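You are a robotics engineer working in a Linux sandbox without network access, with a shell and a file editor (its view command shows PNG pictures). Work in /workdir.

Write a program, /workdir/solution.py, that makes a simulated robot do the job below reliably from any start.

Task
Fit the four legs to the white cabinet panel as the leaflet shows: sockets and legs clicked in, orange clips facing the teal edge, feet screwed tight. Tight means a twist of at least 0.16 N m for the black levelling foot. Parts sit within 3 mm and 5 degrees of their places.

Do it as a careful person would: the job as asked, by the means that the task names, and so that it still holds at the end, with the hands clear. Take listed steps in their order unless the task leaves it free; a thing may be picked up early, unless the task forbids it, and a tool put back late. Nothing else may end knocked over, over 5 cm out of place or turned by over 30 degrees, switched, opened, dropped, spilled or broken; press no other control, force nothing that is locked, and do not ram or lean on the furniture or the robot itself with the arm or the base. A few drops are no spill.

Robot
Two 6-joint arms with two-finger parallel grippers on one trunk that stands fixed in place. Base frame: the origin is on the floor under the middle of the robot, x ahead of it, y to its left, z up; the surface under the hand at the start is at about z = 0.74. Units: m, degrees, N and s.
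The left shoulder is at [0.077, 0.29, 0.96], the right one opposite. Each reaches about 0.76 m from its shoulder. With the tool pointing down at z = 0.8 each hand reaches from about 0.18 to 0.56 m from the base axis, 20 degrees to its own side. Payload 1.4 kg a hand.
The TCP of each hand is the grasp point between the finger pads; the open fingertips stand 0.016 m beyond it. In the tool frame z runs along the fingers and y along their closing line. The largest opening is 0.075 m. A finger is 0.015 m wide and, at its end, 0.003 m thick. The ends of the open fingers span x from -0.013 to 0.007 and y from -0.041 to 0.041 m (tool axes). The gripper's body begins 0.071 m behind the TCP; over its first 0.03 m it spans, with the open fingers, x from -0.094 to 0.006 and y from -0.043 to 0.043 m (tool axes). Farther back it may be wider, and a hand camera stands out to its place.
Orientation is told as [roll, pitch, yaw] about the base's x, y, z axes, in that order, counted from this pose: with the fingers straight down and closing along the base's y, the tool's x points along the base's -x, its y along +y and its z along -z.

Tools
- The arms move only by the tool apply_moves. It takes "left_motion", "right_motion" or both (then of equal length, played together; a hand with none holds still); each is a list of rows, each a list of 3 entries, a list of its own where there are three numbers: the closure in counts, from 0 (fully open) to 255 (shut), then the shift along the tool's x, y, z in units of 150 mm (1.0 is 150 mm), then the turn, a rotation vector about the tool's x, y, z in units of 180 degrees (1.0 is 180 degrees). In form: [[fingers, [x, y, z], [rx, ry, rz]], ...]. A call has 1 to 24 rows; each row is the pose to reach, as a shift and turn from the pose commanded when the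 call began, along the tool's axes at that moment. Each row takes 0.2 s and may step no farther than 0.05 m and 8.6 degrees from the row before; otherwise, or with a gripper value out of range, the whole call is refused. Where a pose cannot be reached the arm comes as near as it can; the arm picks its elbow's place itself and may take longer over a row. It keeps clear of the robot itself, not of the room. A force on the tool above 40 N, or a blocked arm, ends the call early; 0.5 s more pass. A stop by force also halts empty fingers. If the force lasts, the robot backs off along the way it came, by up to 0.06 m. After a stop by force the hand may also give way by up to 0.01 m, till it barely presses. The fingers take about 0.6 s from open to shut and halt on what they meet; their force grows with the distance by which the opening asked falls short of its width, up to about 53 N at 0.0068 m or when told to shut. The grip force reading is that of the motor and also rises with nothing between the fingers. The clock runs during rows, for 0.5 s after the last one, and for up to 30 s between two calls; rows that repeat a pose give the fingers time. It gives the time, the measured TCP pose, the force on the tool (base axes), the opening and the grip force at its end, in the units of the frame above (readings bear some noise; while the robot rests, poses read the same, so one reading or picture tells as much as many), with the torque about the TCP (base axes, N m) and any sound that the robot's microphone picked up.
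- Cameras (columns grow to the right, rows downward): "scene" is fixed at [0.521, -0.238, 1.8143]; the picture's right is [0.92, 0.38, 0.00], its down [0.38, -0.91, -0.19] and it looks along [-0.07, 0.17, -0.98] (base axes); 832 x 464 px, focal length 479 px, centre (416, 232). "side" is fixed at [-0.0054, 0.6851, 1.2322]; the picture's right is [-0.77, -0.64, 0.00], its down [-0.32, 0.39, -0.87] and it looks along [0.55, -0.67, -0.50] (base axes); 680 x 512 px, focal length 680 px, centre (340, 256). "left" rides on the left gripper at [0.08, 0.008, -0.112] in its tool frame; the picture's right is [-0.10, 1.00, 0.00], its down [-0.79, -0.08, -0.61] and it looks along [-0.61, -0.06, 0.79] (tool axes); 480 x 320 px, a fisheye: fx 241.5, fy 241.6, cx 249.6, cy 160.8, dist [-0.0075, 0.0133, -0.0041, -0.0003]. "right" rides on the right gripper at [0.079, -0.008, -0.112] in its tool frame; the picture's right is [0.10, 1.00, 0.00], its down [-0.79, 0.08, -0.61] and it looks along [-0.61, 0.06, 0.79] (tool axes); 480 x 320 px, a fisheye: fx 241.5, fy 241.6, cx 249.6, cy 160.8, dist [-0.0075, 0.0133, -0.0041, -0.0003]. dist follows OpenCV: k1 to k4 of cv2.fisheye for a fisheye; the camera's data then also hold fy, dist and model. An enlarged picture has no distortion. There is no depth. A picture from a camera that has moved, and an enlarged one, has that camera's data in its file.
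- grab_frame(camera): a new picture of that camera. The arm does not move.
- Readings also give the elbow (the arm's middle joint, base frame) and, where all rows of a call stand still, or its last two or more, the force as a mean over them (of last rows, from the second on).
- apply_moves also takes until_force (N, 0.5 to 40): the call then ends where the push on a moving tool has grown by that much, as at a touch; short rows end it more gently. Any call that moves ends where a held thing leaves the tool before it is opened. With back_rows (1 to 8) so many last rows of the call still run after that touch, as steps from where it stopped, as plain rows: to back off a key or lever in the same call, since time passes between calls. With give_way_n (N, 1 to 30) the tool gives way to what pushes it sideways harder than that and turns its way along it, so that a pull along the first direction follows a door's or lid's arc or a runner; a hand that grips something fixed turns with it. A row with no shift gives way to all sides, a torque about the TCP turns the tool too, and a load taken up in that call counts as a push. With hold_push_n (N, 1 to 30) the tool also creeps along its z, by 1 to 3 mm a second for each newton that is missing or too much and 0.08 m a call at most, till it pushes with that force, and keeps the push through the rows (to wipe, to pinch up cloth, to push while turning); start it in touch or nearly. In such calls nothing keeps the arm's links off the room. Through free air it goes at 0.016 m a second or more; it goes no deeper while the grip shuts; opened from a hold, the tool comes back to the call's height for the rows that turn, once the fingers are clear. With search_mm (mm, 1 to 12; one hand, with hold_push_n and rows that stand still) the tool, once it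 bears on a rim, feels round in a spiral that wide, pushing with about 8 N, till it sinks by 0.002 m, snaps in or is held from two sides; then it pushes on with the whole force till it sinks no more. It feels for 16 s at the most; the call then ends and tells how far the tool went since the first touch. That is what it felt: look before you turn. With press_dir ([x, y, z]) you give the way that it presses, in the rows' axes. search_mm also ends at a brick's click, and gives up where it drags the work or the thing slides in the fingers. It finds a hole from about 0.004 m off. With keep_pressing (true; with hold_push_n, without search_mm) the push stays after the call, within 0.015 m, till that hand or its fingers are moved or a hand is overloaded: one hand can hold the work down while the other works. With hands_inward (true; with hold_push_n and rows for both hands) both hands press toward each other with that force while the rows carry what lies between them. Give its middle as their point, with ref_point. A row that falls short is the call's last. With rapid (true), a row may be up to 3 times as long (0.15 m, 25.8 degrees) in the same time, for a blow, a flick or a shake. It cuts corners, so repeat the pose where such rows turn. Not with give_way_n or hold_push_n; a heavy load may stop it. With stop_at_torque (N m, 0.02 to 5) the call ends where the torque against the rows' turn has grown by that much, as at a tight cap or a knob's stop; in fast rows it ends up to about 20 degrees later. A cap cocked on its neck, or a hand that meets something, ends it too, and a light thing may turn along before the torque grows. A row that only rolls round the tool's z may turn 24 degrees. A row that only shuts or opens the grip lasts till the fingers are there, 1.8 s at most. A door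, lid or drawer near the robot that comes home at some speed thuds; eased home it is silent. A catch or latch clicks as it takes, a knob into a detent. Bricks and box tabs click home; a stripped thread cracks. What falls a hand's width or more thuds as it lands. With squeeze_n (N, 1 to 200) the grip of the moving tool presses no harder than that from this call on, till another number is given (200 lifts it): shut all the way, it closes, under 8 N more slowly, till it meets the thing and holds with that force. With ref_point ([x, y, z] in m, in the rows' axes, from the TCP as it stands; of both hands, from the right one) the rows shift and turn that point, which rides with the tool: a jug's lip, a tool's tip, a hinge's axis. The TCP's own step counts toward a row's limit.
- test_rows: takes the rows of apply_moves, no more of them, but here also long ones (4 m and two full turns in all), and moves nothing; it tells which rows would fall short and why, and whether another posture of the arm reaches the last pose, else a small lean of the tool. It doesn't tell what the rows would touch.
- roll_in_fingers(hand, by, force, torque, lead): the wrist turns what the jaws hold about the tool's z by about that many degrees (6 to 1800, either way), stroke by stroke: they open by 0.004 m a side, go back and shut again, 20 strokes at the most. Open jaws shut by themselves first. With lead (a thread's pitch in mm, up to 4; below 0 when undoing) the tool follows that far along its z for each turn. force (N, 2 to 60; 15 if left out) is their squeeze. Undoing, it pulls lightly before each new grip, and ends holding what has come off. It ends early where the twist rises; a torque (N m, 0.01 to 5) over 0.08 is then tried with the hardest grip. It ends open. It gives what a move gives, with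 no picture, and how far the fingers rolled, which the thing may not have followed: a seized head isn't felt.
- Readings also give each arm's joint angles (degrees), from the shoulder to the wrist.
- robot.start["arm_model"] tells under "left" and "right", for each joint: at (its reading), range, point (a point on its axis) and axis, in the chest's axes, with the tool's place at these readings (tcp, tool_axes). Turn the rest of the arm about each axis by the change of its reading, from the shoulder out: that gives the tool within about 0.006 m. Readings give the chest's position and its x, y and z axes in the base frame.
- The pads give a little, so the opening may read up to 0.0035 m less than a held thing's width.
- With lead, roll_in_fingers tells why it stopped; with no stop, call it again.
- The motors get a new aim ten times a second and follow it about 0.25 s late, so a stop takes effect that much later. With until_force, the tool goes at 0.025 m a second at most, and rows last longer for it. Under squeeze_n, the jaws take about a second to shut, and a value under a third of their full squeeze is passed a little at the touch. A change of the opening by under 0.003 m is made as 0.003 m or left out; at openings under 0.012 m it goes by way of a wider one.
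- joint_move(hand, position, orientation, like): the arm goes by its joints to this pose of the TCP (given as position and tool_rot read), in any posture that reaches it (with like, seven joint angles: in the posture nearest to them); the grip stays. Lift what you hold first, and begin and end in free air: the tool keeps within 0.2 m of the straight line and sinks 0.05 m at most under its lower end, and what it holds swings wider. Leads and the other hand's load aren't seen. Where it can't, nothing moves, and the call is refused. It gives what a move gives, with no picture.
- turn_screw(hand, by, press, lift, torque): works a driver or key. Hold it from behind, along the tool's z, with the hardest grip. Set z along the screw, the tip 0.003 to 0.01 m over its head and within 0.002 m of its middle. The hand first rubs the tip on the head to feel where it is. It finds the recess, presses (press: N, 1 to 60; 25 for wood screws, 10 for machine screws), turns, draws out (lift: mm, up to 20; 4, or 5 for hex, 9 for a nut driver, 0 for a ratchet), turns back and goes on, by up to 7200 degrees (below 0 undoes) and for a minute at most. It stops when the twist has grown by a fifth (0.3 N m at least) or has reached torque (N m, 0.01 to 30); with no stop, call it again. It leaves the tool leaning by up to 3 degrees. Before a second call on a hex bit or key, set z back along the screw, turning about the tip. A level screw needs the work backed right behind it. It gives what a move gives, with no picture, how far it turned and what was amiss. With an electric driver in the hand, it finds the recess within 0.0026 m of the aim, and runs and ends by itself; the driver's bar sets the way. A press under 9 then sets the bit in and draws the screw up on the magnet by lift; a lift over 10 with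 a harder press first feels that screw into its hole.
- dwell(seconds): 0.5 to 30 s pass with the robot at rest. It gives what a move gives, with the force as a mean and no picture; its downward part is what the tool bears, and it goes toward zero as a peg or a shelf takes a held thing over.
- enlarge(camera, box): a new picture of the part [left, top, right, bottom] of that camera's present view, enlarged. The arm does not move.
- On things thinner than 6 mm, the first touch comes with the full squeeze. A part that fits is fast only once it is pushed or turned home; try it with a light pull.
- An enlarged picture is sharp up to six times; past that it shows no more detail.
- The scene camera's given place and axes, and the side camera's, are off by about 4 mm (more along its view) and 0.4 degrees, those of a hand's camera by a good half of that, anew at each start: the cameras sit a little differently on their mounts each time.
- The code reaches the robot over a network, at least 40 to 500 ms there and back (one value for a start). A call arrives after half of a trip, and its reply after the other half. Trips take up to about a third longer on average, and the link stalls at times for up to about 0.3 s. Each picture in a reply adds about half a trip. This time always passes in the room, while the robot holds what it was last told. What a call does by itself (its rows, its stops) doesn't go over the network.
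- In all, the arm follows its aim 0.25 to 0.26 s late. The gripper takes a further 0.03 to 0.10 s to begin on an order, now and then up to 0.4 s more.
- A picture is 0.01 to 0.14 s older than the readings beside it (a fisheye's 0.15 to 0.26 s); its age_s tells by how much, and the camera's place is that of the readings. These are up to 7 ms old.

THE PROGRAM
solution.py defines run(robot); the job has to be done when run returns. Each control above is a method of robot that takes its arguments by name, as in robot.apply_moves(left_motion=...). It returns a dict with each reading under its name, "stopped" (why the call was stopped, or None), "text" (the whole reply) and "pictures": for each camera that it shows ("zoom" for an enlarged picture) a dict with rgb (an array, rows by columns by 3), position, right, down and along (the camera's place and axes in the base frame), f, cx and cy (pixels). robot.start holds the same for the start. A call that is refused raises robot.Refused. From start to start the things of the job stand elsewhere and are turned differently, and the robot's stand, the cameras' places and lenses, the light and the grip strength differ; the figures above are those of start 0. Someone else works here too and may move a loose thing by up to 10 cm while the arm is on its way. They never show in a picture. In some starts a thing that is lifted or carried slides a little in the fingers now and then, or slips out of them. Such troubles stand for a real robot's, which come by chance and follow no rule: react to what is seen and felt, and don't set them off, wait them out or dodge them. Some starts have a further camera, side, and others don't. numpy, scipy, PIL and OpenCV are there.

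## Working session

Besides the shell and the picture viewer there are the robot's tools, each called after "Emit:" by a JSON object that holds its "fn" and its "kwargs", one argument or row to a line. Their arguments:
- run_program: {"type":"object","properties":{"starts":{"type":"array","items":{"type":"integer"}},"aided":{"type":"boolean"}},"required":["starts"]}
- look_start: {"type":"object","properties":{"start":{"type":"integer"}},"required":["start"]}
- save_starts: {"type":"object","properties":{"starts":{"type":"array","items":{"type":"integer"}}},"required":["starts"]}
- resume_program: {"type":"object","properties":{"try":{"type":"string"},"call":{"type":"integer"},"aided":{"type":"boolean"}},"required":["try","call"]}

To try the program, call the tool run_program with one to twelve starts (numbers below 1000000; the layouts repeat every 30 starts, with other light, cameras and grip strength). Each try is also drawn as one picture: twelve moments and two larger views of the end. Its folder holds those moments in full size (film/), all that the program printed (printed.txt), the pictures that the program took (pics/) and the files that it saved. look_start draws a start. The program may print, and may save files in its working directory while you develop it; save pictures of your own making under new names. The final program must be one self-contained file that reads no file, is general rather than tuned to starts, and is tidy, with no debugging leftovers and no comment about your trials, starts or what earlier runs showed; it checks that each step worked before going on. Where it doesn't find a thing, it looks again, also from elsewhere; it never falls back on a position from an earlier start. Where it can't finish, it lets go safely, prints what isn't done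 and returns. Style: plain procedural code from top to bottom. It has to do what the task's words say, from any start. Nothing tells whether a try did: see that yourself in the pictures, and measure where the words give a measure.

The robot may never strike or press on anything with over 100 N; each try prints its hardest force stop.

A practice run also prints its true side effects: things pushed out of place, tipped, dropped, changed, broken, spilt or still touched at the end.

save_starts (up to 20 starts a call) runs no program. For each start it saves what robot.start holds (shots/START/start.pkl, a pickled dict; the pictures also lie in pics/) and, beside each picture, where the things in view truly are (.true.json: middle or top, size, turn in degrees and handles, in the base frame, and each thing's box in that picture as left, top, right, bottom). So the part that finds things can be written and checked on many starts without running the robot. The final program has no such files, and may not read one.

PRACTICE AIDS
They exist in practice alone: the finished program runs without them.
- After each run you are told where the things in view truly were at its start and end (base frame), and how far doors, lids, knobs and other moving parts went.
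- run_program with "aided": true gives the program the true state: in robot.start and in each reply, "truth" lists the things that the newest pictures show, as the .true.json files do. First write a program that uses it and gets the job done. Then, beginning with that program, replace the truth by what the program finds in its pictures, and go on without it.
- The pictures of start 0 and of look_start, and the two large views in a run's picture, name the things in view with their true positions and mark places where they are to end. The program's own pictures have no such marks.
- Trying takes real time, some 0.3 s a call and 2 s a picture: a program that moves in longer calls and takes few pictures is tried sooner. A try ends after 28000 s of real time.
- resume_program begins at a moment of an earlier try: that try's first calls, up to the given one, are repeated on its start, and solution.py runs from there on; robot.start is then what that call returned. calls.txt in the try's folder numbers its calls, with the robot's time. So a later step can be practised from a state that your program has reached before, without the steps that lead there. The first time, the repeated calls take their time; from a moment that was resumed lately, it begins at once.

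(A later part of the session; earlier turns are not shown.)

```bash
cd /workdir && wc -l src/*.py && cat mk.sh && cat ed.py && cat src/a_core.py
```

```text
  317 src/a_core.py
  110 src/b_shapes.py
  355 src/c_vision.py
  319 src/d_plan.py
  693 src/e_job.py
  161 src/z_dev.py
 1955 total
#!/bin/bash
# mk.sh [python lines]: dev build;  mk.sh final: plain build
cd /workdir
if [ "$1" = final ]; then cat src/[a-y]_*.py > solution.py; else cat src/[a-z]_*.py > solution.py; echo "$1" >> solution.py; fi
python -c "import ast;ast.parse(open('solution.py').read())" && wc -l solution.py
import re
def sub(path, old, new, count=1):
    path='/workdir/src/'+path; s=open(path).read()
    assert s.count(old)>=1, (path, old[:60]); assert count!=1 or s.count(old)==1, ('many',old[:60])
    open(path,'w').write(s.replace(old,new))
def func(path, name, new):
    path='/workdir/src/'+path; s=open(path).read()
    m=re.search(r'^def '+name+r'\(.*?(?=\n\n\n|\n?\Z)', s, re.S|re.M); assert m, name
    s=s[:m.start()]+new.strip('\n')+s[m.end():] if new.strip() else s[:m.start()]+s[m.end()+3:]
    open(path,'w').write(s)
"""Fit four legs to the cabinet panel: sockets, legs, clips, feet.

Poses are 4 x 4 matrices in the base frame; lengths are in m and angles in rad.
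"""
import cv2
import numpy as np
from scipy.optimize import least_squares
from scipy.spatial.transform import Rotation

DEG = np.pi / 180
TABLE, TABLE_WIDTH = 0.74, 0.794
UP = np.array([0.0, 0.0, 1.0])
HANDS = ("left", "right")

# What the program knows at present; run() fills these in.
JOB = {}
ARM = {}


class Setback(Exception):
    """A step did not work out and has to be tried anew."""


# ---------------------------------------------------------------- poses

def shift(x=0.0, y=0.0, z=0.0):
    steps = np.stack(np.broadcast_arrays(x, y, z), -1)
    pose = np.tile(np.eye(4), steps.shape[:-1] + (1, 1))
    pose[..., :3, 3] = steps
    return pose


def spin(axis, angle):
    i, j = {"x": (1, 2), "y": (2, 0), "z": (0, 1)}[axis]
    pose = np.tile(np.eye(4), np.shape(angle) + (1, 1))
    pose[..., i, i] = pose[..., j, j] = np.cos(angle)
    pose[..., j, i] = np.sin(angle)
    pose[..., i, j] = -np.sin(angle)
    return pose


def pose_of(vector):
    """The pose for a shift and a rotation vector."""
    pose = shift(*vector[:3])
    pose[:3, :3] = Rotation.from_rotvec(vector[3:]).as_matrix()
    return pose


def vector_of(pose):
    return np.concatenate([pose[..., :3, 3], Rotation.from_matrix(pose[..., :3, :3]).as_rotvec()], -1)


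def inverse(pose):
    return np.linalg.inv(pose)


def carry(pose, points):
    """Points given in a frame, seen from outside it."""
    return np.asarray(points) @ np.swapaxes(pose[..., :3, :3], -1, -2) + (
        pose[..., None, :3, 3] if np.ndim(points) > 1 else pose[..., :3, 3])


def length(vectors):
    return np.linalg.norm(vectors, axis=-1)


def unit(vectors):
    return vectors / np.maximum(length(vectors), 1e-12)[..., None]


def wrap(angle):
    return (angle + np.pi) % (2 * np.pi) - np.pi


def heading(pose):
    return np.arctan2(pose[1, 0], pose[0, 0])


def pointing(azimuth, tilt):
    """Fingers down, then swung toward the azimuth by tilt, which lowers the hand's camera."""
    return spin("z", azimuth) @ spin("y", np.pi - tilt)


# ---------------------------------------------------------------- the arms

SHOULDER = {"left": np.array([0.06, 0.3, 0.96]), "right": np.array([0.06, -0.3, 0.96])}
SHOULDER_LINK, UPPER_ARM, FOREARM, WRIST_LINK, ELBOW_BEND = 0.02, 0.264, 0.2523, 0.074, 13.76 * DEG
TOOL = shift(0.044, 0, 0.1663)
JOINT_AXES = (2, 1, 1, 1, 0, 2)
JOINT_LOW = np.array([-140, -84, 24, -85, -85, -115]) * DEG
JOINT_HIGH = np.array([140, 114, 171, 85, 85, 115]) * DEG
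LINK_MASS = np.array([1.47, 0.98, 0.47, 0.4, 0.7])
STIFFNESS = np.array([80.0, 80.0, 80.0, 10.0, 10.0, 10.0])
SAG = np.array([0.03, 0.03, 0.1, 0.28, 0.25, 0.2]) * DEG
FRICTION = np.array([0.12, 0.38, 0.3, 0.28, 0.2, 0.17]) * DEG
# Spread of an arm's errors: joint zeros, sag, place of the shoulder, place of the camera.
ERROR_SPREAD = np.concatenate([
    np.array([1, 1, 1, 4, 2, 4]) * DEG, np.array([0.001, 0.02, 0.04, 0.08, 0.08, 0.001]) * DEG,
    [0.015, 0.01, 0.01, 0.5 * DEG, DEG, 0.01 * DEG], [0.002, 0.002, 0.004], [0.25 * DEG] * 3])
FULL_GAP = 0.075


def links(hand, q):
    """The frames of the six joints and of the tool."""
    q = np.moveaxis(q, -1, 0)
    steps = [shift(*SHOULDER[hand]) @ spin("z", q[0]), shift(SHOULDER_LINK) @ spin("y", q[1]),
             shift(z=UPPER_ARM) @ spin("y", q[2] - ELBOW_BEND), shift(z=FOREARM) @ spin("y", q[3] + ELBOW_BEND),
             shift(z=WRIST_LINK) @ spin("x", q[4]), spin("z", q[5]), TOOL]
    frames = [steps[0]]
    for step in steps[1:]:
        frames.append(frames[-1] @ step)
    return np.stack(frames, -3)


def joints(hand, tool):
    """Joint angles for tool poses; out of reach, the elbow comes out straight and so beyond its range."""
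    x, y, z = np.moveaxis((tool @ inverse(TOOL))[..., :3, 3] - SHOULDER[hand], -1, 0)
    pan = np.arctan2(y, x)
    turned = spin("z", -pan) @ tool
    pitch = np.arctan2(turned[..., 0, 2], turned[..., 2, 2]) % (2 * np.pi)
    wrist = spin("y", -pitch) @ turned
    out, up = np.hypot(x, y) - SHOULDER_LINK - WRIST_LINK * np.sin(pitch), z - WRIST_LINK * np.cos(pitch)
    elbow = np.arccos(np.clip((out**2 + up**2 - UPPER_ARM**2 - FOREARM**2) / (2 * UPPER_ARM * FOREARM), -1, 1))
    lift = np.arctan2(out, up) - np.arctan2(FOREARM * np.sin(elbow), UPPER_ARM + FOREARM * np.cos(elbow))
    return np.stack([pan, lift, elbow + ELBOW_BEND, pitch - lift - elbow - ELBOW_BEND,
                     np.arctan2(-wrist[..., 1, 2], wrist[..., 2, 2]),
                     np.arctan2(-wrist[..., 0, 1], wrist[..., 0, 0])], -1)


def slack(q):
    """How far the joints are from the ends of their ranges."""
    return np.minimum(q - JOINT_LOW, JOINT_HIGH - q).min(-1)


def torques(frames, point, force):
    """Joint torques from a force at a point."""
    axes = np.stack([frames[..., j, :3, axis] for j, axis in enumerate(JOINT_AXES)], -2)
    return (axes * np.cross(point[..., None, :] - frames[..., :6, :3, 3], force)).sum(-1)


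def sag(hand, q, errors):
    frames = links(hand, q)
    at, tool = frames[..., :3, 3], frames[..., 5, :, :]
    middles = [(at[..., k, :] + at[..., k + 1, :]) / 2 for k in (1, 2, 3)]
    middles += [carry(tool, (0, 0, 0.02)), carry(tool, (0.012, 0, 0.08))]
    load = sum(torques(frames, middle, -9.81 * mass * UP) * (np.arange(6) <= k + 1)
               for k, (middle, mass) in enumerate(zip(middles, LINK_MASS)))
    return load * (SAG + errors[6:12])


def mount(hand, errors):
    return shift(*SHOULDER[hand]) @ pose_of(errors[12:18]) @ shift(*-SHOULDER[hand])


def true_links(hand, q, errors=None):
    """Where the arm truly is when its motors read q."""
    errors = ARM[hand]["errors"] if errors is None else errors
    return mount(hand, errors) @ links(hand, q + errors[:6] + sag(hand, q, errors))


def motor_angles(hand, tool, force=None):
    """What to tell the motors so that the tool truly gets there and presses with that force."""
    errors = ARM[hand]["errors"]
    q = joints(hand, inverse(mount(hand, errors)) @ tool)
    aim = np.where((q[..., 2:3] > ELBOW_BEND + 1e-6), q - errors[:6] - sag(hand, q, errors), 0.0)
    if force is not None:
        frames = links(hand, q)
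        aim = aim + torques(frames, frames[..., 6, :3, 3], force) * (1 / STIFFNESS + SAG)
    return aim


# ---------------------------------------------------------------- talking to the robot

def ask(control, **arguments):
    """Call the robot and keep its latest readings and what it heard."""
    reply = getattr(JOB["robot"], control)(**arguments)
    if "left_position" in reply:
        JOB["readings"] = reply
    JOB["snaps"] += "snap" in str(reply.get("heard", ""))
    return reply


def reading(hand, name):
    return np.array(JOB["readings"][f"{hand}_{name}"])


def read_pose(hand):
    pose = shift(*reading(hand, "position"))
    pose[:3, :3] = Rotation.from_euler("xyz", reading(hand, "tool_rot"), degrees=True).as_matrix()
    return pose @ pointing(0, 0)


def read_angles(hand):
    return joints(hand, read_pose(hand))


def tool_pose(hand):
    return true_links(hand, read_angles(hand))[6]


def small_steps(hand, waypoints, pace):
    """Joint angles, one set a row, along straight lines in joint space through the waypoints."""
    rows, last = [], ARM[hand]["aim"]
    for q in waypoints:
        poses = links(hand, np.linspace(last, q, 13))[:, 6]
        moves = vector_of(inverse(poses[:-1]) @ poses[1:])
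        count = 12 * max(length(moves[:, :3]).max() / 0.047, length(moves[:, 3:]).max() / (8.2 * DEG)) / pace
        rows += list(np.linspace(last, q, max(int(np.ceil(count)), 1) + 1)[1:])
        last = q
    return rows


def drive(hand, waypoints, pace=1.0, rest=0, **options):
    """Move through the waypoints (motor angles). Returns why the arm stopped early, or None."""
    arm = ARM[hand]
    todo = small_steps(hand, np.clip(waypoints, JOINT_LOW, JOINT_HIGH), pace)
    todo += todo[-1:] * rest
    while todo:
        moves = vector_of(inverse(links(hand, arm["aim"])[6]) @ links(hand, np.array(todo[:24]))[:, 6])
        count = int(np.argmax(np.append(length(moves[:, 3:]) > 170 * DEG, True)))
        rows = [[arm["fingers"], (move[:3] / 0.15).tolist(), (move[3:] / np.pi).tolist()] for move in moves[:count]]
        reply = ask("apply_moves", **{hand + "_motion": rows}, **options)
        trouble = reply["stopped"] or next((key for key in reply if "out of reach" in key), None)
        if trouble:
            # The aim that rows count from is now unknown, so set it anew.
            joint_move(hand, np.clip(read_angles(hand), JOINT_LOW + DEG / 4, JOINT_HIGH - DEG / 4))
            return trouble
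        arm["aim"], todo = todo[count - 1], todo[count:]
    return None


def move(hand, waypoints, pace=1.0, rest=0):
    trouble = drive(hand, waypoints, pace, rest)
    if trouble:
        raise Setback(f"the {hand} arm stopped: {trouble}")


def set_fingers(hand, gap):
    """Open to that gap, or with 0 shut with the full force."""
    counts = int(round(255 * (1 - gap / FULL_GAP)))
    if counts != ARM[hand]["fingers"]:
        ARM[hand]["fingers"] = counts
        drive(hand, [ARM[hand]["aim"]], rest=3)


def gap_of(hand):
    return float(reading(hand, "finger_gap"))


def joint_move(hand, q):
    pose = links(hand, q)[6]
    angles = Rotation.from_matrix((pose @ pointing(0, 0))[:3, :3]).as_euler("xyz", degrees=True)
    reply = ask("joint_move", hand=hand, position=pose[:3, 3].tolist(), orientation=angles.tolist())
    ARM[hand]["aim"] = read_angles(hand) if reply["stopped"] else q


# ---------------------------------------------------------------- pictures

def camera_pose(picture):
    pose = shift(*picture["position"])
    pose[:3, :3] = np.array([picture["right"], picture["down"], picture["along"]]).T
    return pose


def view_of(picture, pose):
    return {"rgb": np.asarray(picture["rgb"], np.float32), "pose": pose, "f": picture["f"],
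            "centre": np.array([picture["cx"], picture["cy"]]), "hidden": []}


def project(view, points):
    seen = carry(inverse(view["pose"]), points)
    return seen[..., :2] / np.maximum(seen[..., 2:], 1e-3) * view["f"] + view["centre"]


def sample(image, pixels):
    """Image values at pixel positions of shape (rows, columns, 2)."""
    pixels = (pixels - 0.5).astype(np.float32)
    return cv2.remap(image, pixels[..., 0], pixels[..., 1], cv2.INTER_LINEAR, borderMode=cv2.BORDER_REPLICATE)


def within(view, pixels, margin=2):
    return ((pixels > margin) & (pixels < np.array(view["rgb"].shape[1::-1]) - margin)).all(-1)


def scene_view(box=None):
    if box is None:
        picture = ask("grab_frame", camera="scene")["pictures"]["scene"]
    else:
        picture = ask("enlarge", camera="scene", box=[int(round(edge)) for edge in box])["pictures"]["zoom"]
    return view_of(picture, shift(z=JOB["scene_lift"]) @ camera_pose(picture))


def fisheye_pixels(hand, tool, points):
    lens = ARM[hand]["lens"]
    seen = carry(inverse(tool @ ARM[hand]["camera"]), points)
    return unit(seen[..., :2]) * np.arctan2(length(seen[..., :2]), seen[..., 2])[..., None] * lens[0] + lens[1:]


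def hand_view(hand, points, margin=8):
    """An enlarged picture from the hand's camera that takes in these points, taken with the arm at rest."""
    arm = ARM[hand]
    for _ in range(4):
        tool = tool_pose(hand)
        pixels = fisheye_pixels(hand, tool, points)
        low = np.clip(pixels.min(0) - margin, (70, 0), (350, 240))
        high = np.clip(pixels.max(0) + margin, low + 80, (430, 320))
        picture = ask("enlarge", camera=hand, box=[int(edge) for edge in (*low, *high)])["pictures"]["zoom"]
        on_camera = inverse(read_pose(hand) @ arm["camera"]) @ camera_pose(picture)
        if length(on_camera[:3, 3]) < 0.003:
            break
        ask("dwell", seconds=1.0)
    view = view_of(picture, tool @ arm["camera"] @ pose_of(arm["errors"][18:]) @ on_camera)
    view["on_camera"] = on_camera
    for side in (-1, 1):
        finger = [(x, side * (gap_of(hand) / 2 + y), z) for x, z, thick in FINGER for y in (-0.002, thick + 0.002)]
        view["hidden"].append(project(view, carry(tool, finger)))
    return view
```

```bash
cd /workdir && cat src/b_shapes.py && cat src/c_vision.py
```

```text
# ---------------------------------------------------------------- shapes

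# Tubes round the z axis: inner radius, outer radius, bottom, top. Boxes: two opposite corners.
TUBES = {
    "socket": [(0, 0.0073, 0, 0.012), (0, 0.0275, 0.012, 0.016), (0.0175, 0.0217, 0.016, 0.040)],
    "leg": [(0, 0.016, 0, 0.064), (0, 0.0155, 0.064, 0.100)],
    "clip": [(0.0168, 0.022, 0, 0.016)],
    "foot": [(0.0168, 0.021, 0, 0.024), (0, 0.0278, 0.024, 0.034)],
    "shoulder": [(0, 0.05, -0.1, 0.06)],
    "mast": [(0, 0.06, 0.8, 1.8)],
}
BOXES = {
    "clip": [((0.021, -0.006, 0, 0.036, 0.006, 0.016)), ((0.036, -0.022, 0, 0.040, 0.022, 0.016))],
    "panel": [(-0.12, -0.15, -0.018, 0.126, 0.15, 0)],
    "rack": [(-0.032, -0.078, -0.016, 0.032, 0.078, 0)],
    "leaflet": [(0, -0.21, -0.02, 0.3, 0.21, 0)],
    "beam": [(-0.08, -0.43, 0.80, 0.165, 0.43, 0.872)],
    "table": [(-2, -2, -1, 2, 2, 0)],
    "cabinet": [(0.1, -1, -0.5, 1.2, -0.015, 0.185)],
}
HEIGHT = {"socket": 0.040, "leg": 0.100, "clip": 0.016, "foot": 0.034, "panel": 0}
# The tilts at which a part can come to rest.
RESTS = {"socket": (0, 29, 104, 180), "leg": (90, 0), "clip": (0,), "foot": (0, 74, 180)}
# The panel's frame lies in the middle of its white top, with x toward the teal edge.
PANEL_TOP = TABLE + 0.018
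HOLES = np.array([(x, y, 0) for x in (-0.075, 0.075) for y in (-0.105, 0.105)])
# Corners of a finger in the tool frame: x, z and its thickness there.
FINGER = ((0.008, 0.018, 0.003), (-0.009, 0.018, 0.003), (0.008, -0.072, 0.024), (-0.094, -0.052, 0.024))


def circle(radius, z, count):
    angles = np.arange(count) * 2 * np.pi / count
    return np.stack([radius * np.cos(angles), radius * np.sin(angles), np.full(count, z)], -1)


def box_corners(box):
    return np.array([(box[i], box[j], box[k]) for i in (0, 3) for j in (1, 4) for k in (2, 5)])


def hull_points(kind, count=12):
    """Points that span a thing."""
    rings = [circle(outer, z, count) for _, outer, *ends in TUBES.get(kind, []) for z in ends]
    return np.concatenate(rings + [box_corners(box) for box in BOXES.get(kind, [])])


def middle(kind, pose):
    return carry(pose, (0, 0, HEIGHT[kind] / 2))


def distance(kind, points):
    """How far points in a thing's own frame lie outside it."""
    radius, z = np.hypot(points[..., 0], points[..., 1]), points[..., 2]
    excesses = [np.stack([np.maximum(radius - outer, (inner or -1) - radius), np.maximum(low - z, z - high)], -1)
                for inner, outer, low, high in TUBES.get(kind, [])]
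    excesses += [np.maximum(np.array(box[:3]) - points, points - box[3:]) for box in BOXES.get(kind, [])]
    return np.min([length(np.maximum(excess, 0)) + np.minimum(excess.max(-1), 0) for excess in excesses], 0)


def first_hit(kind, eye, rays):
    """How far unit rays from the eye go till they meet a thing, in its own frame."""
    rays = np.where(np.abs(rays) < 1e-9, 1e-9, rays)
    flat = (rays[:, :2] ** 2).sum(1)
    nearest = -rays[:, :2] @ eye[:2] / flat
    passing = eye[:2] @ eye[:2] - nearest**2 * flat
    hits = []
    for inner, outer, low, high in TUBES.get(kind, []):
        bore, body = (np.sqrt(np.maximum(radius**2 - passing, 0) / flat) for radius in (inner, outer - 5e-5))
        ends = (np.array([[low + 5e-5], [high - 5e-5]]) - eye[2]) / rays[:, 2]
        enter, leave = np.maximum(ends.min(0), nearest - body), np.minimum(ends.max(0), nearest + body)
        enter = np.where(np.abs(enter - nearest) < bore, nearest + bore, enter)
        hits.append(np.where(enter < leave, enter, np.inf))
    for box in BOXES.get(kind, []):
        ends = (np.reshape(box, (2, 1, 3)) + [[[5e-5]], [[-5e-5]]] - eye) / rays
        enter, leave = ends.min(0).max(1), ends.max(0).min(1)
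        hits.append(np.where(enter < leave, enter, np.inf))
    return np.min(hits, 0)


def lines(ends, spacing):
    """Points and directions along straight edges."""
    points, ways = [], []
    for start, end in np.array(ends, float).reshape(-1, 2, 3):
        count = max(int(length(end - start) / spacing), 1)
        points.append(start + (end - start) * (np.arange(count)[:, None] + 0.5) / count)
        ways.append(np.tile(unit(end - start), (count, 1)))
    return points, ways


def edges(kind, eye, spacing):
    """Points and directions along a thing's sharp edges and, as seen from the eye, its round sides."""
    if kind == "panel":
        corners = [(-0.12, -0.15, 0), (0.12, -0.15, 0), (0.12, 0.15, 0), (-0.12, 0.15, 0)]
        points, ways = lines([(corners[k - 1], corners[k]) for k in range(4)], spacing)
        ring = circle(0.0077, 0, 20)
        return points + [hole + ring for hole in HOLES], ways + [unit(np.cross(ring, UP))] * 4
    ends, rings = [], []
    for inner, outer, low, high in TUBES.get(kind, []):
        rings += [circle(radius, z, int(2 * np.pi * radius / spacing))
                  for radius in (inner, outer) for z in (low, high)
                  if radius and not any(other[1] > outer and z in other[2:] for other in TUBES[kind])]
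        for side in (-1, 1):
            angle = np.arctan2(eye[1], eye[0]) + side * np.arccos(outer / max(length(eye[:2]), outer))
            ends += [(outer * np.cos(angle), outer * np.sin(angle), z) for z in (low, high)]
    for box in BOXES.get(kind, []):
        corners = box_corners(box)
        ends += [corners[n] for k in range(8) for bit in (1, 2, 4) if not k & bit for n in (k, k + bit)]
    points, ways = lines(ends, spacing)
    return points + rings, ways + [unit(np.cross(UP, ring)) for ring in rings]


# ---------------------------------------------------------------- fitting shapes to pictures

def tones(view, kind):
    """Three images: one that is higher on this kind of thing than around it, the brightness, and their scale."""
    key = kind if kind in ("panel", "clip") else "grey"
    if key not in view:
        rgb = cv2.GaussianBlur(view["rgb"], (0, 0), 0.6)
        mix = {"panel": (0.3, 0, 0.7), "clip": (1.6, -2.4, 0), "grey": (-2.5, 0, 1.6)}[key]
        view[key] = rgb @ np.float32(mix), rgb.sum(2), cv2.blur(rgb.mean(2), (7, 7)) + 25
    return view[key]


def hide(view, things):
    """Leave out of later fits the parts of the picture that these things cover."""
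    outlines = view["hidden"] + [project(view, carry(thing["pose"], hull_points(thing["kind"]) * 1.04))
                                 for thing in things if carry(inverse(view["pose"]), thing["pose"][:3, 3])[2] > 0.05]
    mask = np.zeros(view["rgb"].shape[:2], np.uint8)
    for outline in outlines:
        cv2.fillConvexPoly(mask, cv2.convexHull(np.clip(outline, -3000, 3000).astype(np.int32)), 1)
    view["open"] = 1 - cv2.dilate(mask, np.ones((5, 5))).astype(np.float32)
    view["open"][[0, 1, -2, -1]] = view["open"][:, [0, 1, -2, -1]] = 0


def pixel_size(view, point):
    return length(point - view["pose"][:3, 3]) / view["f"]


def visible_edges(view, kind, pose, spacing):
    """Edge points in view, their pixels, the normals there (outward on the outline) and which are outline."""
    eye = carry(inverse(pose), view["pose"][:3, 3])
    points, ways = map(np.concatenate, edges(kind, eye, spacing))
    rays = unit(points - eye)
    across = np.cross(rays, ways)
    keep, across = length(across) > 0.2, unit(across)
    outer = np.ones(len(points), bool)
    if kind != "panel":
        def free(offset):
            return np.isinf(first_hit(kind, eye, unit(points + offset * across - eye)))
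        near = 3.5 * pixel_size(view, pose[:3, 3])
        ahead, behind = free(0.0001), free(-0.0002)
        outer = ahead != behind
        keep &= (first_hit(kind, eye, rays) > length(points - eye) - 0.0005) & (outer | ~(free(near) | free(-near)))
        across[behind] *= -1
    world = carry(pose, points[keep])
    pixels = project(view, world)
    normals = unit(project(view, carry(pose, (points + 1e-4 * ways)[keep])) - pixels)[:, ::-1] * (1, -1)
    outward = project(view, carry(pose, (points + 1e-4 * across)[keep])) - pixels
    normals *= np.sign((normals * outward).sum(1))[:, None]
    shown = carry(inverse(view["pose"]), world)[:, 2] > 0.03
    return world[shown], pixels[shown], normals[shown], outer[keep][shown]


def edge_steps(view, kind, pixels, normals, outer, half):
    """The step in tone across each edge point, at several places of each.

    A grey part may be lighter or darker than what lies behind it, unless that is known to be the table.
    """
    tone, light = (sample(image, pixels - half * normals[:, None]) - sample(image, pixels + half * normals[:, None])
                   for image in tones(view, kind)[:2])
    if kind not in ("panel", "clip"):
        plain = on_table(on_ray(view, pixels.mean(1), TABLE), 0.004) & view.get("plain", True)
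        tone = np.where(plain[:, None], tone, np.hypot(tone, 0.25 * light))
    return np.where(outer[:, None], tone, np.abs(light)) * sample(view["open"], pixels)


def rough_match(view, kind, pose, reach):
    """Slide a thing level within reach to where the picture bears it out best. Returns the pose and its merit."""
    _, pixels, normals, outer = visible_edges(view, kind, pose, 0.005)
    if len(pixels) < 8:
        return pose, 0.0
    step = max(0.002, reach / 17)
    grid = np.arange(-reach, reach + 1e-6, step)
    slides = np.stack(np.meshgrid(grid, grid, [0.0]), -1).reshape(-1, 3)
    centre = middle(kind, pose)
    moved = pixels[:, None] + project(view, centre + slides) - project(view, centre)
    steps = edge_steps(view, kind, moved, normals, outer, max(0.8 * step / pixel_size(view, centre), 1.3))
    merits = (np.clip(steps / sample(tones(view, kind)[2], moved) / 0.35, -0.3, 1) - 0.3).sum(0)
    return shift(*slides[merits.argmax()]) @ pose, merits.max()


def fit(view, kind, pose, spread, reaches, axes=np.eye(3)):
    """Refine a pose on the picture's edges, searching ever nearer (reaches, in m).

    The spread tells how far it may be off in shift and turn, along these axes. Returns the pose, the
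    share of the visible outline that was found, how many points that outline has, and a merit.
    """
    centre = middle(kind, pose)
    size, frame = pixel_size(view, centre), shift(*centre)
    frame[:3, :3] = axes
    start, change, prior = inverse(frame) @ pose, np.zeros(6), np.diag(1 / np.square(spread))
    result = {"kind": kind, "pose": pose, "share": 0.0, "outline": 0, "merit": -99.0}
    for reach in reaches:
        reach = max(reach / size, 2.0)
        points, pixels, normals, outer = visible_edges(view, kind, pose, 0.004 if kind == "panel" else 0.002)
        if len(points) < 8:
            return result
        offsets = np.arange(-np.ceil(reach), np.ceil(reach) + 0.1, 0.5)
        places = pixels[:, None] + offsets[:, None] * normals[:, None]
        steps = np.maximum(edge_steps(view, kind, places, normals, outer, 1.0), 0)
        best = (np.sqrt(steps) * np.exp(-0.5 * (offsets / reach) ** 2)).argmax(1)
        around = np.clip(best[:, None] + np.arange(-3, 4), 0, len(offsets) - 1)
        peaks = np.take_along_axis(steps, around, 1)
        strength = peaks.max(1) / sample(tones(view, kind)[2], pixels[:, None])[:, 0]
        peaks = np.maximum(peaks - 0.5 * peaks.max(1, keepdims=True), 0) + 1e-9
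        misses = (peaks * offsets[around]).sum(1) / peaks.sum(1)
        shown = sample(view["open"], pixels[:, None])[:, 0] > 0.99
        trust = np.clip(strength / 0.12 - 0.5, 0, 1) * np.where(outer, 1, 0.3) * shown
        slopes = np.stack([((project(view, points + 1e-5 * axis) - pixels) * normals).sum(1) / 1e-5
                           for axis in axes.T], 1)
        slopes = np.hstack([slopes, np.cross(carry(inverse(frame), points) - change[:3], slopes)])
        step = np.zeros(6)
        for scale in (reach, reach / 2, reach / 3, reach / 4):
            weights = trust / (scale**2 + (misses - slopes @ step) ** 2)
            information = slopes.T * weights @ slopes / 3
            step = np.linalg.solve(information + prior, slopes.T * weights @ misses / 3 - prior @ change)
        change = change + step
        pose = frame @ pose_of(change) @ start
        found = trust * (np.abs(misses - slopes @ step) < max(0.0007 / size, 1.4))
    outline = max((outer & shown).sum(), 1)
    merit = (found[outer].sum() - 0.5 * outline + (found / 0.3 - 0.45)[~outer & shown].sum() * 0.5)
    return {"kind": kind, "pose": pose, "share": found[outer].sum() / outline, "outline": outline, "merit": merit}


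# ---------------------------------------------------------------- finding things

def support(point):
    """The height of what lies under a point: the panel, a rack or the table."""
    for thing in JOB["fixtures"] + [JOB["panel"]]:
        local = carry(inverse(thing["pose"]), point) * (1, 1, 0)
        if thing["kind"] in ("panel", "rack") and distance(thing["kind"], local) <= 0:
            return thing["pose"][2, 3], thing["kind"]
    return TABLE, "table"


def resting(kind, point, tilt, azimuth):
    """The pose of a part that rests at that tilt with its middle over the point."""
    pose = spin("z", azimuth) @ spin("y", tilt * DEG) @ shift(z=-HEIGHT[kind] / 2)
    height, under = support(point)
    sunk = 0.012 if (kind, tilt, under) == ("socket", 0, "rack") else 0
    return shift(point[0], point[1], height - sunk - carry(pose, hull_points(kind))[:, 2].min()) @ pose


def on_ray(view, pixels, z):
    """The points at height z that show at these pixels."""
    rays = np.insert((pixels - view["centre"]) / view["f"], 2, 1, -1) @ view["pose"][:3, :3].T
    return view["pose"][:3, 3] + rays * (z - view["pose"][2, 3]) / np.minimum(rays[..., 2:], -1e-3)


def thread_first(view, leg):
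    """Turn a leg's pose end for end if the ridges show on its other end."""
    eye = carry(inverse(leg), view["pose"][:3, 3])
    around, z = np.meshgrid(np.arctan2(eye[1], eye[0]) + np.linspace(-0.8, 0.8, 7), np.linspace(0.003, 0.031, 57),
                            indexing="ij")
    ridges = []
    for offset in (0, 0.066):
        pixels = project(view, carry(leg, np.stack([0.0155 * np.cos(around), 0.0155 * np.sin(around), z + offset], -1)))
        shades = np.diff(sample(tones(view, "leg")[1], pixels)) * sample(view["open"], pixels)[:, 1:]
        ridges.append(np.abs(shades @ (np.hanning(56) * np.exp(2j * np.pi * z[0, 1:] / 0.004))).mean())
    return leg @ shift(z=0.1) @ spin("y", np.pi) if ridges[0] > ridges[1] else leg


def match(view, kind, point, reach, guesses=()):
    """The best fit of a part of this kind near the point, resting in any way or posed as guessed."""
    trials = []
    for tilt in RESTS[kind]:
        turns = 24 if kind == "clip" else 1 if tilt % 180 == 0 else 18 if kind == "leg" else 12
        for azimuth in np.arange(turns) * (np.pi if kind == "leg" else 2 * np.pi) / turns:
            height = middle(kind, resting(kind, point, tilt, azimuth))[2]
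            pose = resting(kind, on_ray(view, project(view, point), height), tilt, azimuth)
            trials.append((*rough_match(view, kind, pose, reach), tilt))
    trials.sort(key=lambda trial: -trial[1])
    tilts = [trial[2] for trial in trials]
    spread, reaches = (0.005, 0.005, 0.0015, 0.06, 0.06, 0.2), (0.004, 0.003, 0.002, 0.001, 0.001)
    parts = [fit(view, kind, rough_match(view, kind, pose, reach)[0], spread, reaches) for pose in guesses]
    for rank, (pose, _, tilt) in enumerate(trials):
        if rank < 2 or tilts.index(tilt) == rank and rank < 16:
            parts.append(fit(view, kind, pose, spread, reaches))
            parts[-1]["merit"] -= 18 * (tilt == 180)
    part = max(parts, key=lambda part: part["merit"])
    if kind == "leg":
        part["pose"] = thread_first(view, part["pose"])
    return part


def blobs(view, mask, smallest, largest):
    """Points on the table where the mask is thickest, within these radii."""
    depth = cv2.distanceTransform(mask.astype(np.uint8), cv2.DIST_L2, 5)
    points = []
    while len(points) < 60:
        row, column = np.unravel_index(depth.argmax(), depth.shape)
        point = on_ray(view, np.array([column, row]) + 0.5, TABLE + 0.018)
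        radius = depth[row, column]
        if radius < max(smallest / pixel_size(view, point), 2):
            break
        if radius * pixel_size(view, point) < largest:
            points.append(point)
        cv2.circle(depth, (int(column), int(row)), int(1.6 * radius) + 1, 0, -1)
    return points


def is_seen(part):
    return part["share"] > 0.55 and part["share"] * part["outline"] > 45


def covers(thing, point):
    local = carry(inverse(thing["pose"]), point)
    return distance(thing["kind"], local) < 0.006 or thing["kind"] in RESTS and length(local - HEIGHT[thing["kind"]] / 2 * UP) < 0.025


def parts_in(view, known):
    """The loose parts in a picture, beside the things known already."""
    hide(view, known)
    red, green, blue = cv2.split(np.log(cv2.GaussianBlur(view["rgb"], (0, 0), 1.2) + 10))
    pixels = np.stack(np.meshgrid(*map(np.arange, red.shape[::-1])), -1)
    table = on_table(on_ray(view, pixels, TABLE + 0.018), -0.005) & (view["open"] > 0)
    if table.sum() < 2000:
        return []
    wood = np.percentile((red - blue)[table], 65)
    is_wood = table & (np.abs(red - blue - wood) < 0.1)
    darkness = np.median(red[is_wood]) - red
    grey = (wood - red + blue + 0.25 * np.clip(darkness - 0.5, 0, 1) > 0.28) & (darkness > -0.1) & (green - red < 0.2)
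    orange = (table & (red - green > np.median((red - green)[is_wood]) + 0.26)).astype(np.uint8)
    for contour in cv2.findContours(orange, cv2.RETR_EXTERNAL, cv2.CHAIN_APPROX_SIMPLE)[0]:
        cv2.fillConvexPoly(orange, cv2.convexHull(contour), 1)
    found = []
    for kinds, mask, smallest in ((("clip",), orange, 0.008), (("socket", "foot", "leg"), grey & table, 0.012)):
        for point in blobs(view, mask, smallest, 0.036):
            if any(covers(part, point) for part in found):
                continue
            part = max((match(view, kind, point, 0.034 if kind == "leg" else 0.014) for kind in kinds),
                       key=lambda part: part["merit"])
            point = middle(part["kind"], part["pose"])
            if is_seen(part) and on_table(point, 0) and not any(covers(other, point) for other in found + known):
                found.append(part)
    return found


def find_board(view, likeness, corners, xs, ys, turns):
    """Where a flat thing with these corners stands out most among the places given: contrast and pose."""
    points, ways = map(np.concatenate, lines([(corners[k - 1], corners[k]) for k in range(4)], 0.03))
    inward = corners.mean(0) - points
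    inward = 0.008 * unit(inward - ways * (inward * ways).sum(1, keepdims=True))
    x, y = (grid.ravel() for grid in np.meshgrid(xs, ys))
    best = (-1.0, None)
    for turn in turns * DEG:
        poses = shift(x, y) @ spin("z", turn)
        inner, outer = (project(view, carry(poses, points + side * inward)) for side in (1, -1))
        steps = np.clip(sample(likeness, inner) - sample(likeness, outer), -0.2, 0.4) * within(view, outer)
        if steps.mean(1).max() > best[0]:
            best = steps.mean(1).max(), poses[steps.mean(1).argmax()]
    return best


def top_corners(kind):
    return box_corners(BOXES[kind][0])[[1, 3, 7, 5]]


def find_panel(view):
    """Find the white panel anywhere before the robot, and which of its long edges is the teal one."""
    corners = top_corners("panel") + PANEL_TOP * UP
    contrast, pose = find_board(view, np.log(tones(view, "panel")[0] + 25), corners, np.arange(0.25, 0.75, 0.008),
                                np.arange(-0.3, 0.3, 0.008), np.arange(0, 180, 4))
    pose = shift(z=PANEL_TOP) @ pose
    label = np.stack(np.meshgrid(np.linspace(0.095, 0.125, 9), np.linspace(-0.04, 0.04, 15), 0.0), -1)[:, :, 0]
    teal = [np.diff(np.log(sample(view["rgb"], project(view, carry(pose, label * (side, 1, 1)))) + 10))[..., 0].mean()
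            for side in (1, -1)]
    move_panel(pose @ spin("z", np.pi * (teal[1] > teal[0])))
    hide(view, JOB["fitted"])
    panel = fit(view, "panel", JOB["panel"]["pose"], (0.01, 0.01, 0.01, 0.003, 0.003, 0.1),
                (0.012, 0.008, 0.005, 0.003, 0.002, 0.001))
    if panel["share"] < 0.6 or abs(teal[1] - teal[0]) < 0.05:
        raise Setback("the panel is not to be seen")
    move_panel(panel["pose"])


def move_panel(pose):
    """Take this as the panel's pose, set level, with all that is fitted to it."""
    pose = shift(pose[0, 3], pose[1, 3], PANEL_TOP) @ spin("z", heading(pose))
    change = pose @ inverse(JOB["panel"]["pose"])
    for thing in JOB["fitted"] + [JOB["panel"]]:
        thing["pose"] = change @ thing["pose"]


def find_table(view):
    """The x of the table's front edge and the y of its left and right edges; it is darker beyond them."""
    x, y = JOB["panel"]["pose"][:2, 3]
    xs, ys = np.arange(x + 0.2, 0.12, -0.002), np.arange(y - 0.52, y + 0.52, 0.002)
    pixels = project(view, np.stack(np.meshgrid(xs, ys, TABLE, indexing="ij"), -1)[:, :, 0])
    green = np.ma.array(np.log(sample(view["rgb"], pixels)[..., 1] + 10), mask=sample(view["open"], pixels) < 0.99)

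    def drops(image):
        steps = np.ma.sort(image[:, :-9] - np.ma.maximum(image[:, 3:-6], image[:, 9:]), 0)
        usual = steps[steps.count(0) * 7 // 10, np.arange(steps.shape[1])].filled(0)
        return np.pad(np.clip(usual, 0, 0.3) * (steps.count(0) > 40), (1, 8))

    span = round(TABLE_WIDTH / 0.002)
    right = np.argmax(drops(green[:200])[span:] + drops(green[:200, ::-1])[::-1][:-span])
    fronts = drops(green[:, right:right + span].T) * (xs < x - 0.13)
    return max(xs[np.argmax(np.append(fronts[:-1] > 0.14, True))], 0.16), ys[right + span], ys[right]


def on_table(point, inset):
    front, left, right = JOB["table"]
    return (point[..., 0] > front + inset) & (point[..., 0] < 0.9) & (
        point[..., 1] < left - inset) & (point[..., 1] > right + inset)


def find_fixtures(view):
    """The racks, the leaflet, the table, the cabinet along its right edge, and the robot's own trunk."""
    x, y = JOB["panel"]["pose"][:2, 3]
    fixtures = []
    red, green, blue = cv2.split(np.log(cv2.GaussianBlur(view["rgb"], (0, 0), 1.5) + 10))
    for side in (-1, 1):
        contrast, pose = find_board(view, green - blue, top_corners("rack") + (TABLE + 0.016) * UP,
                                    x + np.arange(-0.2, 0.2, 0.005), y + side * np.arange(0.14, 0.36, 0.005),
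                                    np.arange(0, 180, 4))
        if contrast > 0.2:
            fixtures.append({"kind": "rack", "pose": shift(z=TABLE + 0.016) @ pose})
    lean = shift(z=TABLE) @ spin("y", -60 * DEG)
    paper = cv2.morphologyEx(blue - red + 0.3 * blue, cv2.MORPH_CLOSE, np.ones((5, 5)))
    contrast, pose = find_board(view, paper, carry(lean, top_corners("leaflet")), x + np.arange(0.12, 0.42, 0.006),
                                y + np.arange(-0.25, 0.25, 0.008), np.arange(-24, 25, 2))
    fixtures.append({"kind": "leaflet", "pose": pose @ lean})
    hide(view, fixtures + [JOB["panel"]])
    JOB["table"] = find_table(view)
    places = [("table", TABLE * UP), ("cabinet", (0, JOB["table"][2], TABLE)), ("beam", 0 * UP), ("mast", 0 * UP)]
    places += [("shoulder", SHOULDER[hand]) for hand in HANDS]
    return fixtures + [{"kind": kind, "pose": shift(*place)} for kind, place in places]


def sharp_scene(whole):
    """The scene camera's picture, pieced together from enlarged ones where the work lies."""
    size = np.array(whole["rgb"].shape[1::-1])
    zoom = min((whole["pose"][2, 3] - TABLE) / whole["f"] / 0.001, 6)
    view = {"rgb": cv2.resize(whole["rgb"], None, fx=zoom, fy=zoom), "pose": whole["pose"], "f": whole["f"] * zoom,
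            "centre": whole["centre"] * zoom, "hidden": []}
    points = np.stack(np.meshgrid(np.arange(0.1, 0.9, 0.02), np.arange(-0.7, 0.7, 0.02), TABLE), -1).reshape(-1, 3)
    pixels = project(whole, points[on_table(points, -0.06)])
    pixels, tile = pixels[within(whole, pixels)], size / zoom
    low, high = pixels.min(0), pixels.max(0)
    starts = [np.linspace(first, max(last - span, first), int((last - first) / span) + 1)
              for first, last, span in zip(low, high, tile)]
    for corner in np.stack(np.meshgrid(*starts), -1).reshape(-1, 2):
        if ((pixels > corner) & (pixels < corner + tile)).all(1).any():
            paste(view, scene_view([*corner, *np.minimum(corner + tile, size)]))
    return view


def paste(view, piece):
    scale = view["f"] / piece["f"]
    offset = view["centre"] - 0.5 - scale * (piece["centre"] - 0.5)
    cv2.warpAffine(piece["rgb"], np.c_[scale * np.eye(2), offset], view["rgb"].shape[1::-1], view["rgb"],
                   borderMode=cv2.BORDER_TRANSPARENT)
```

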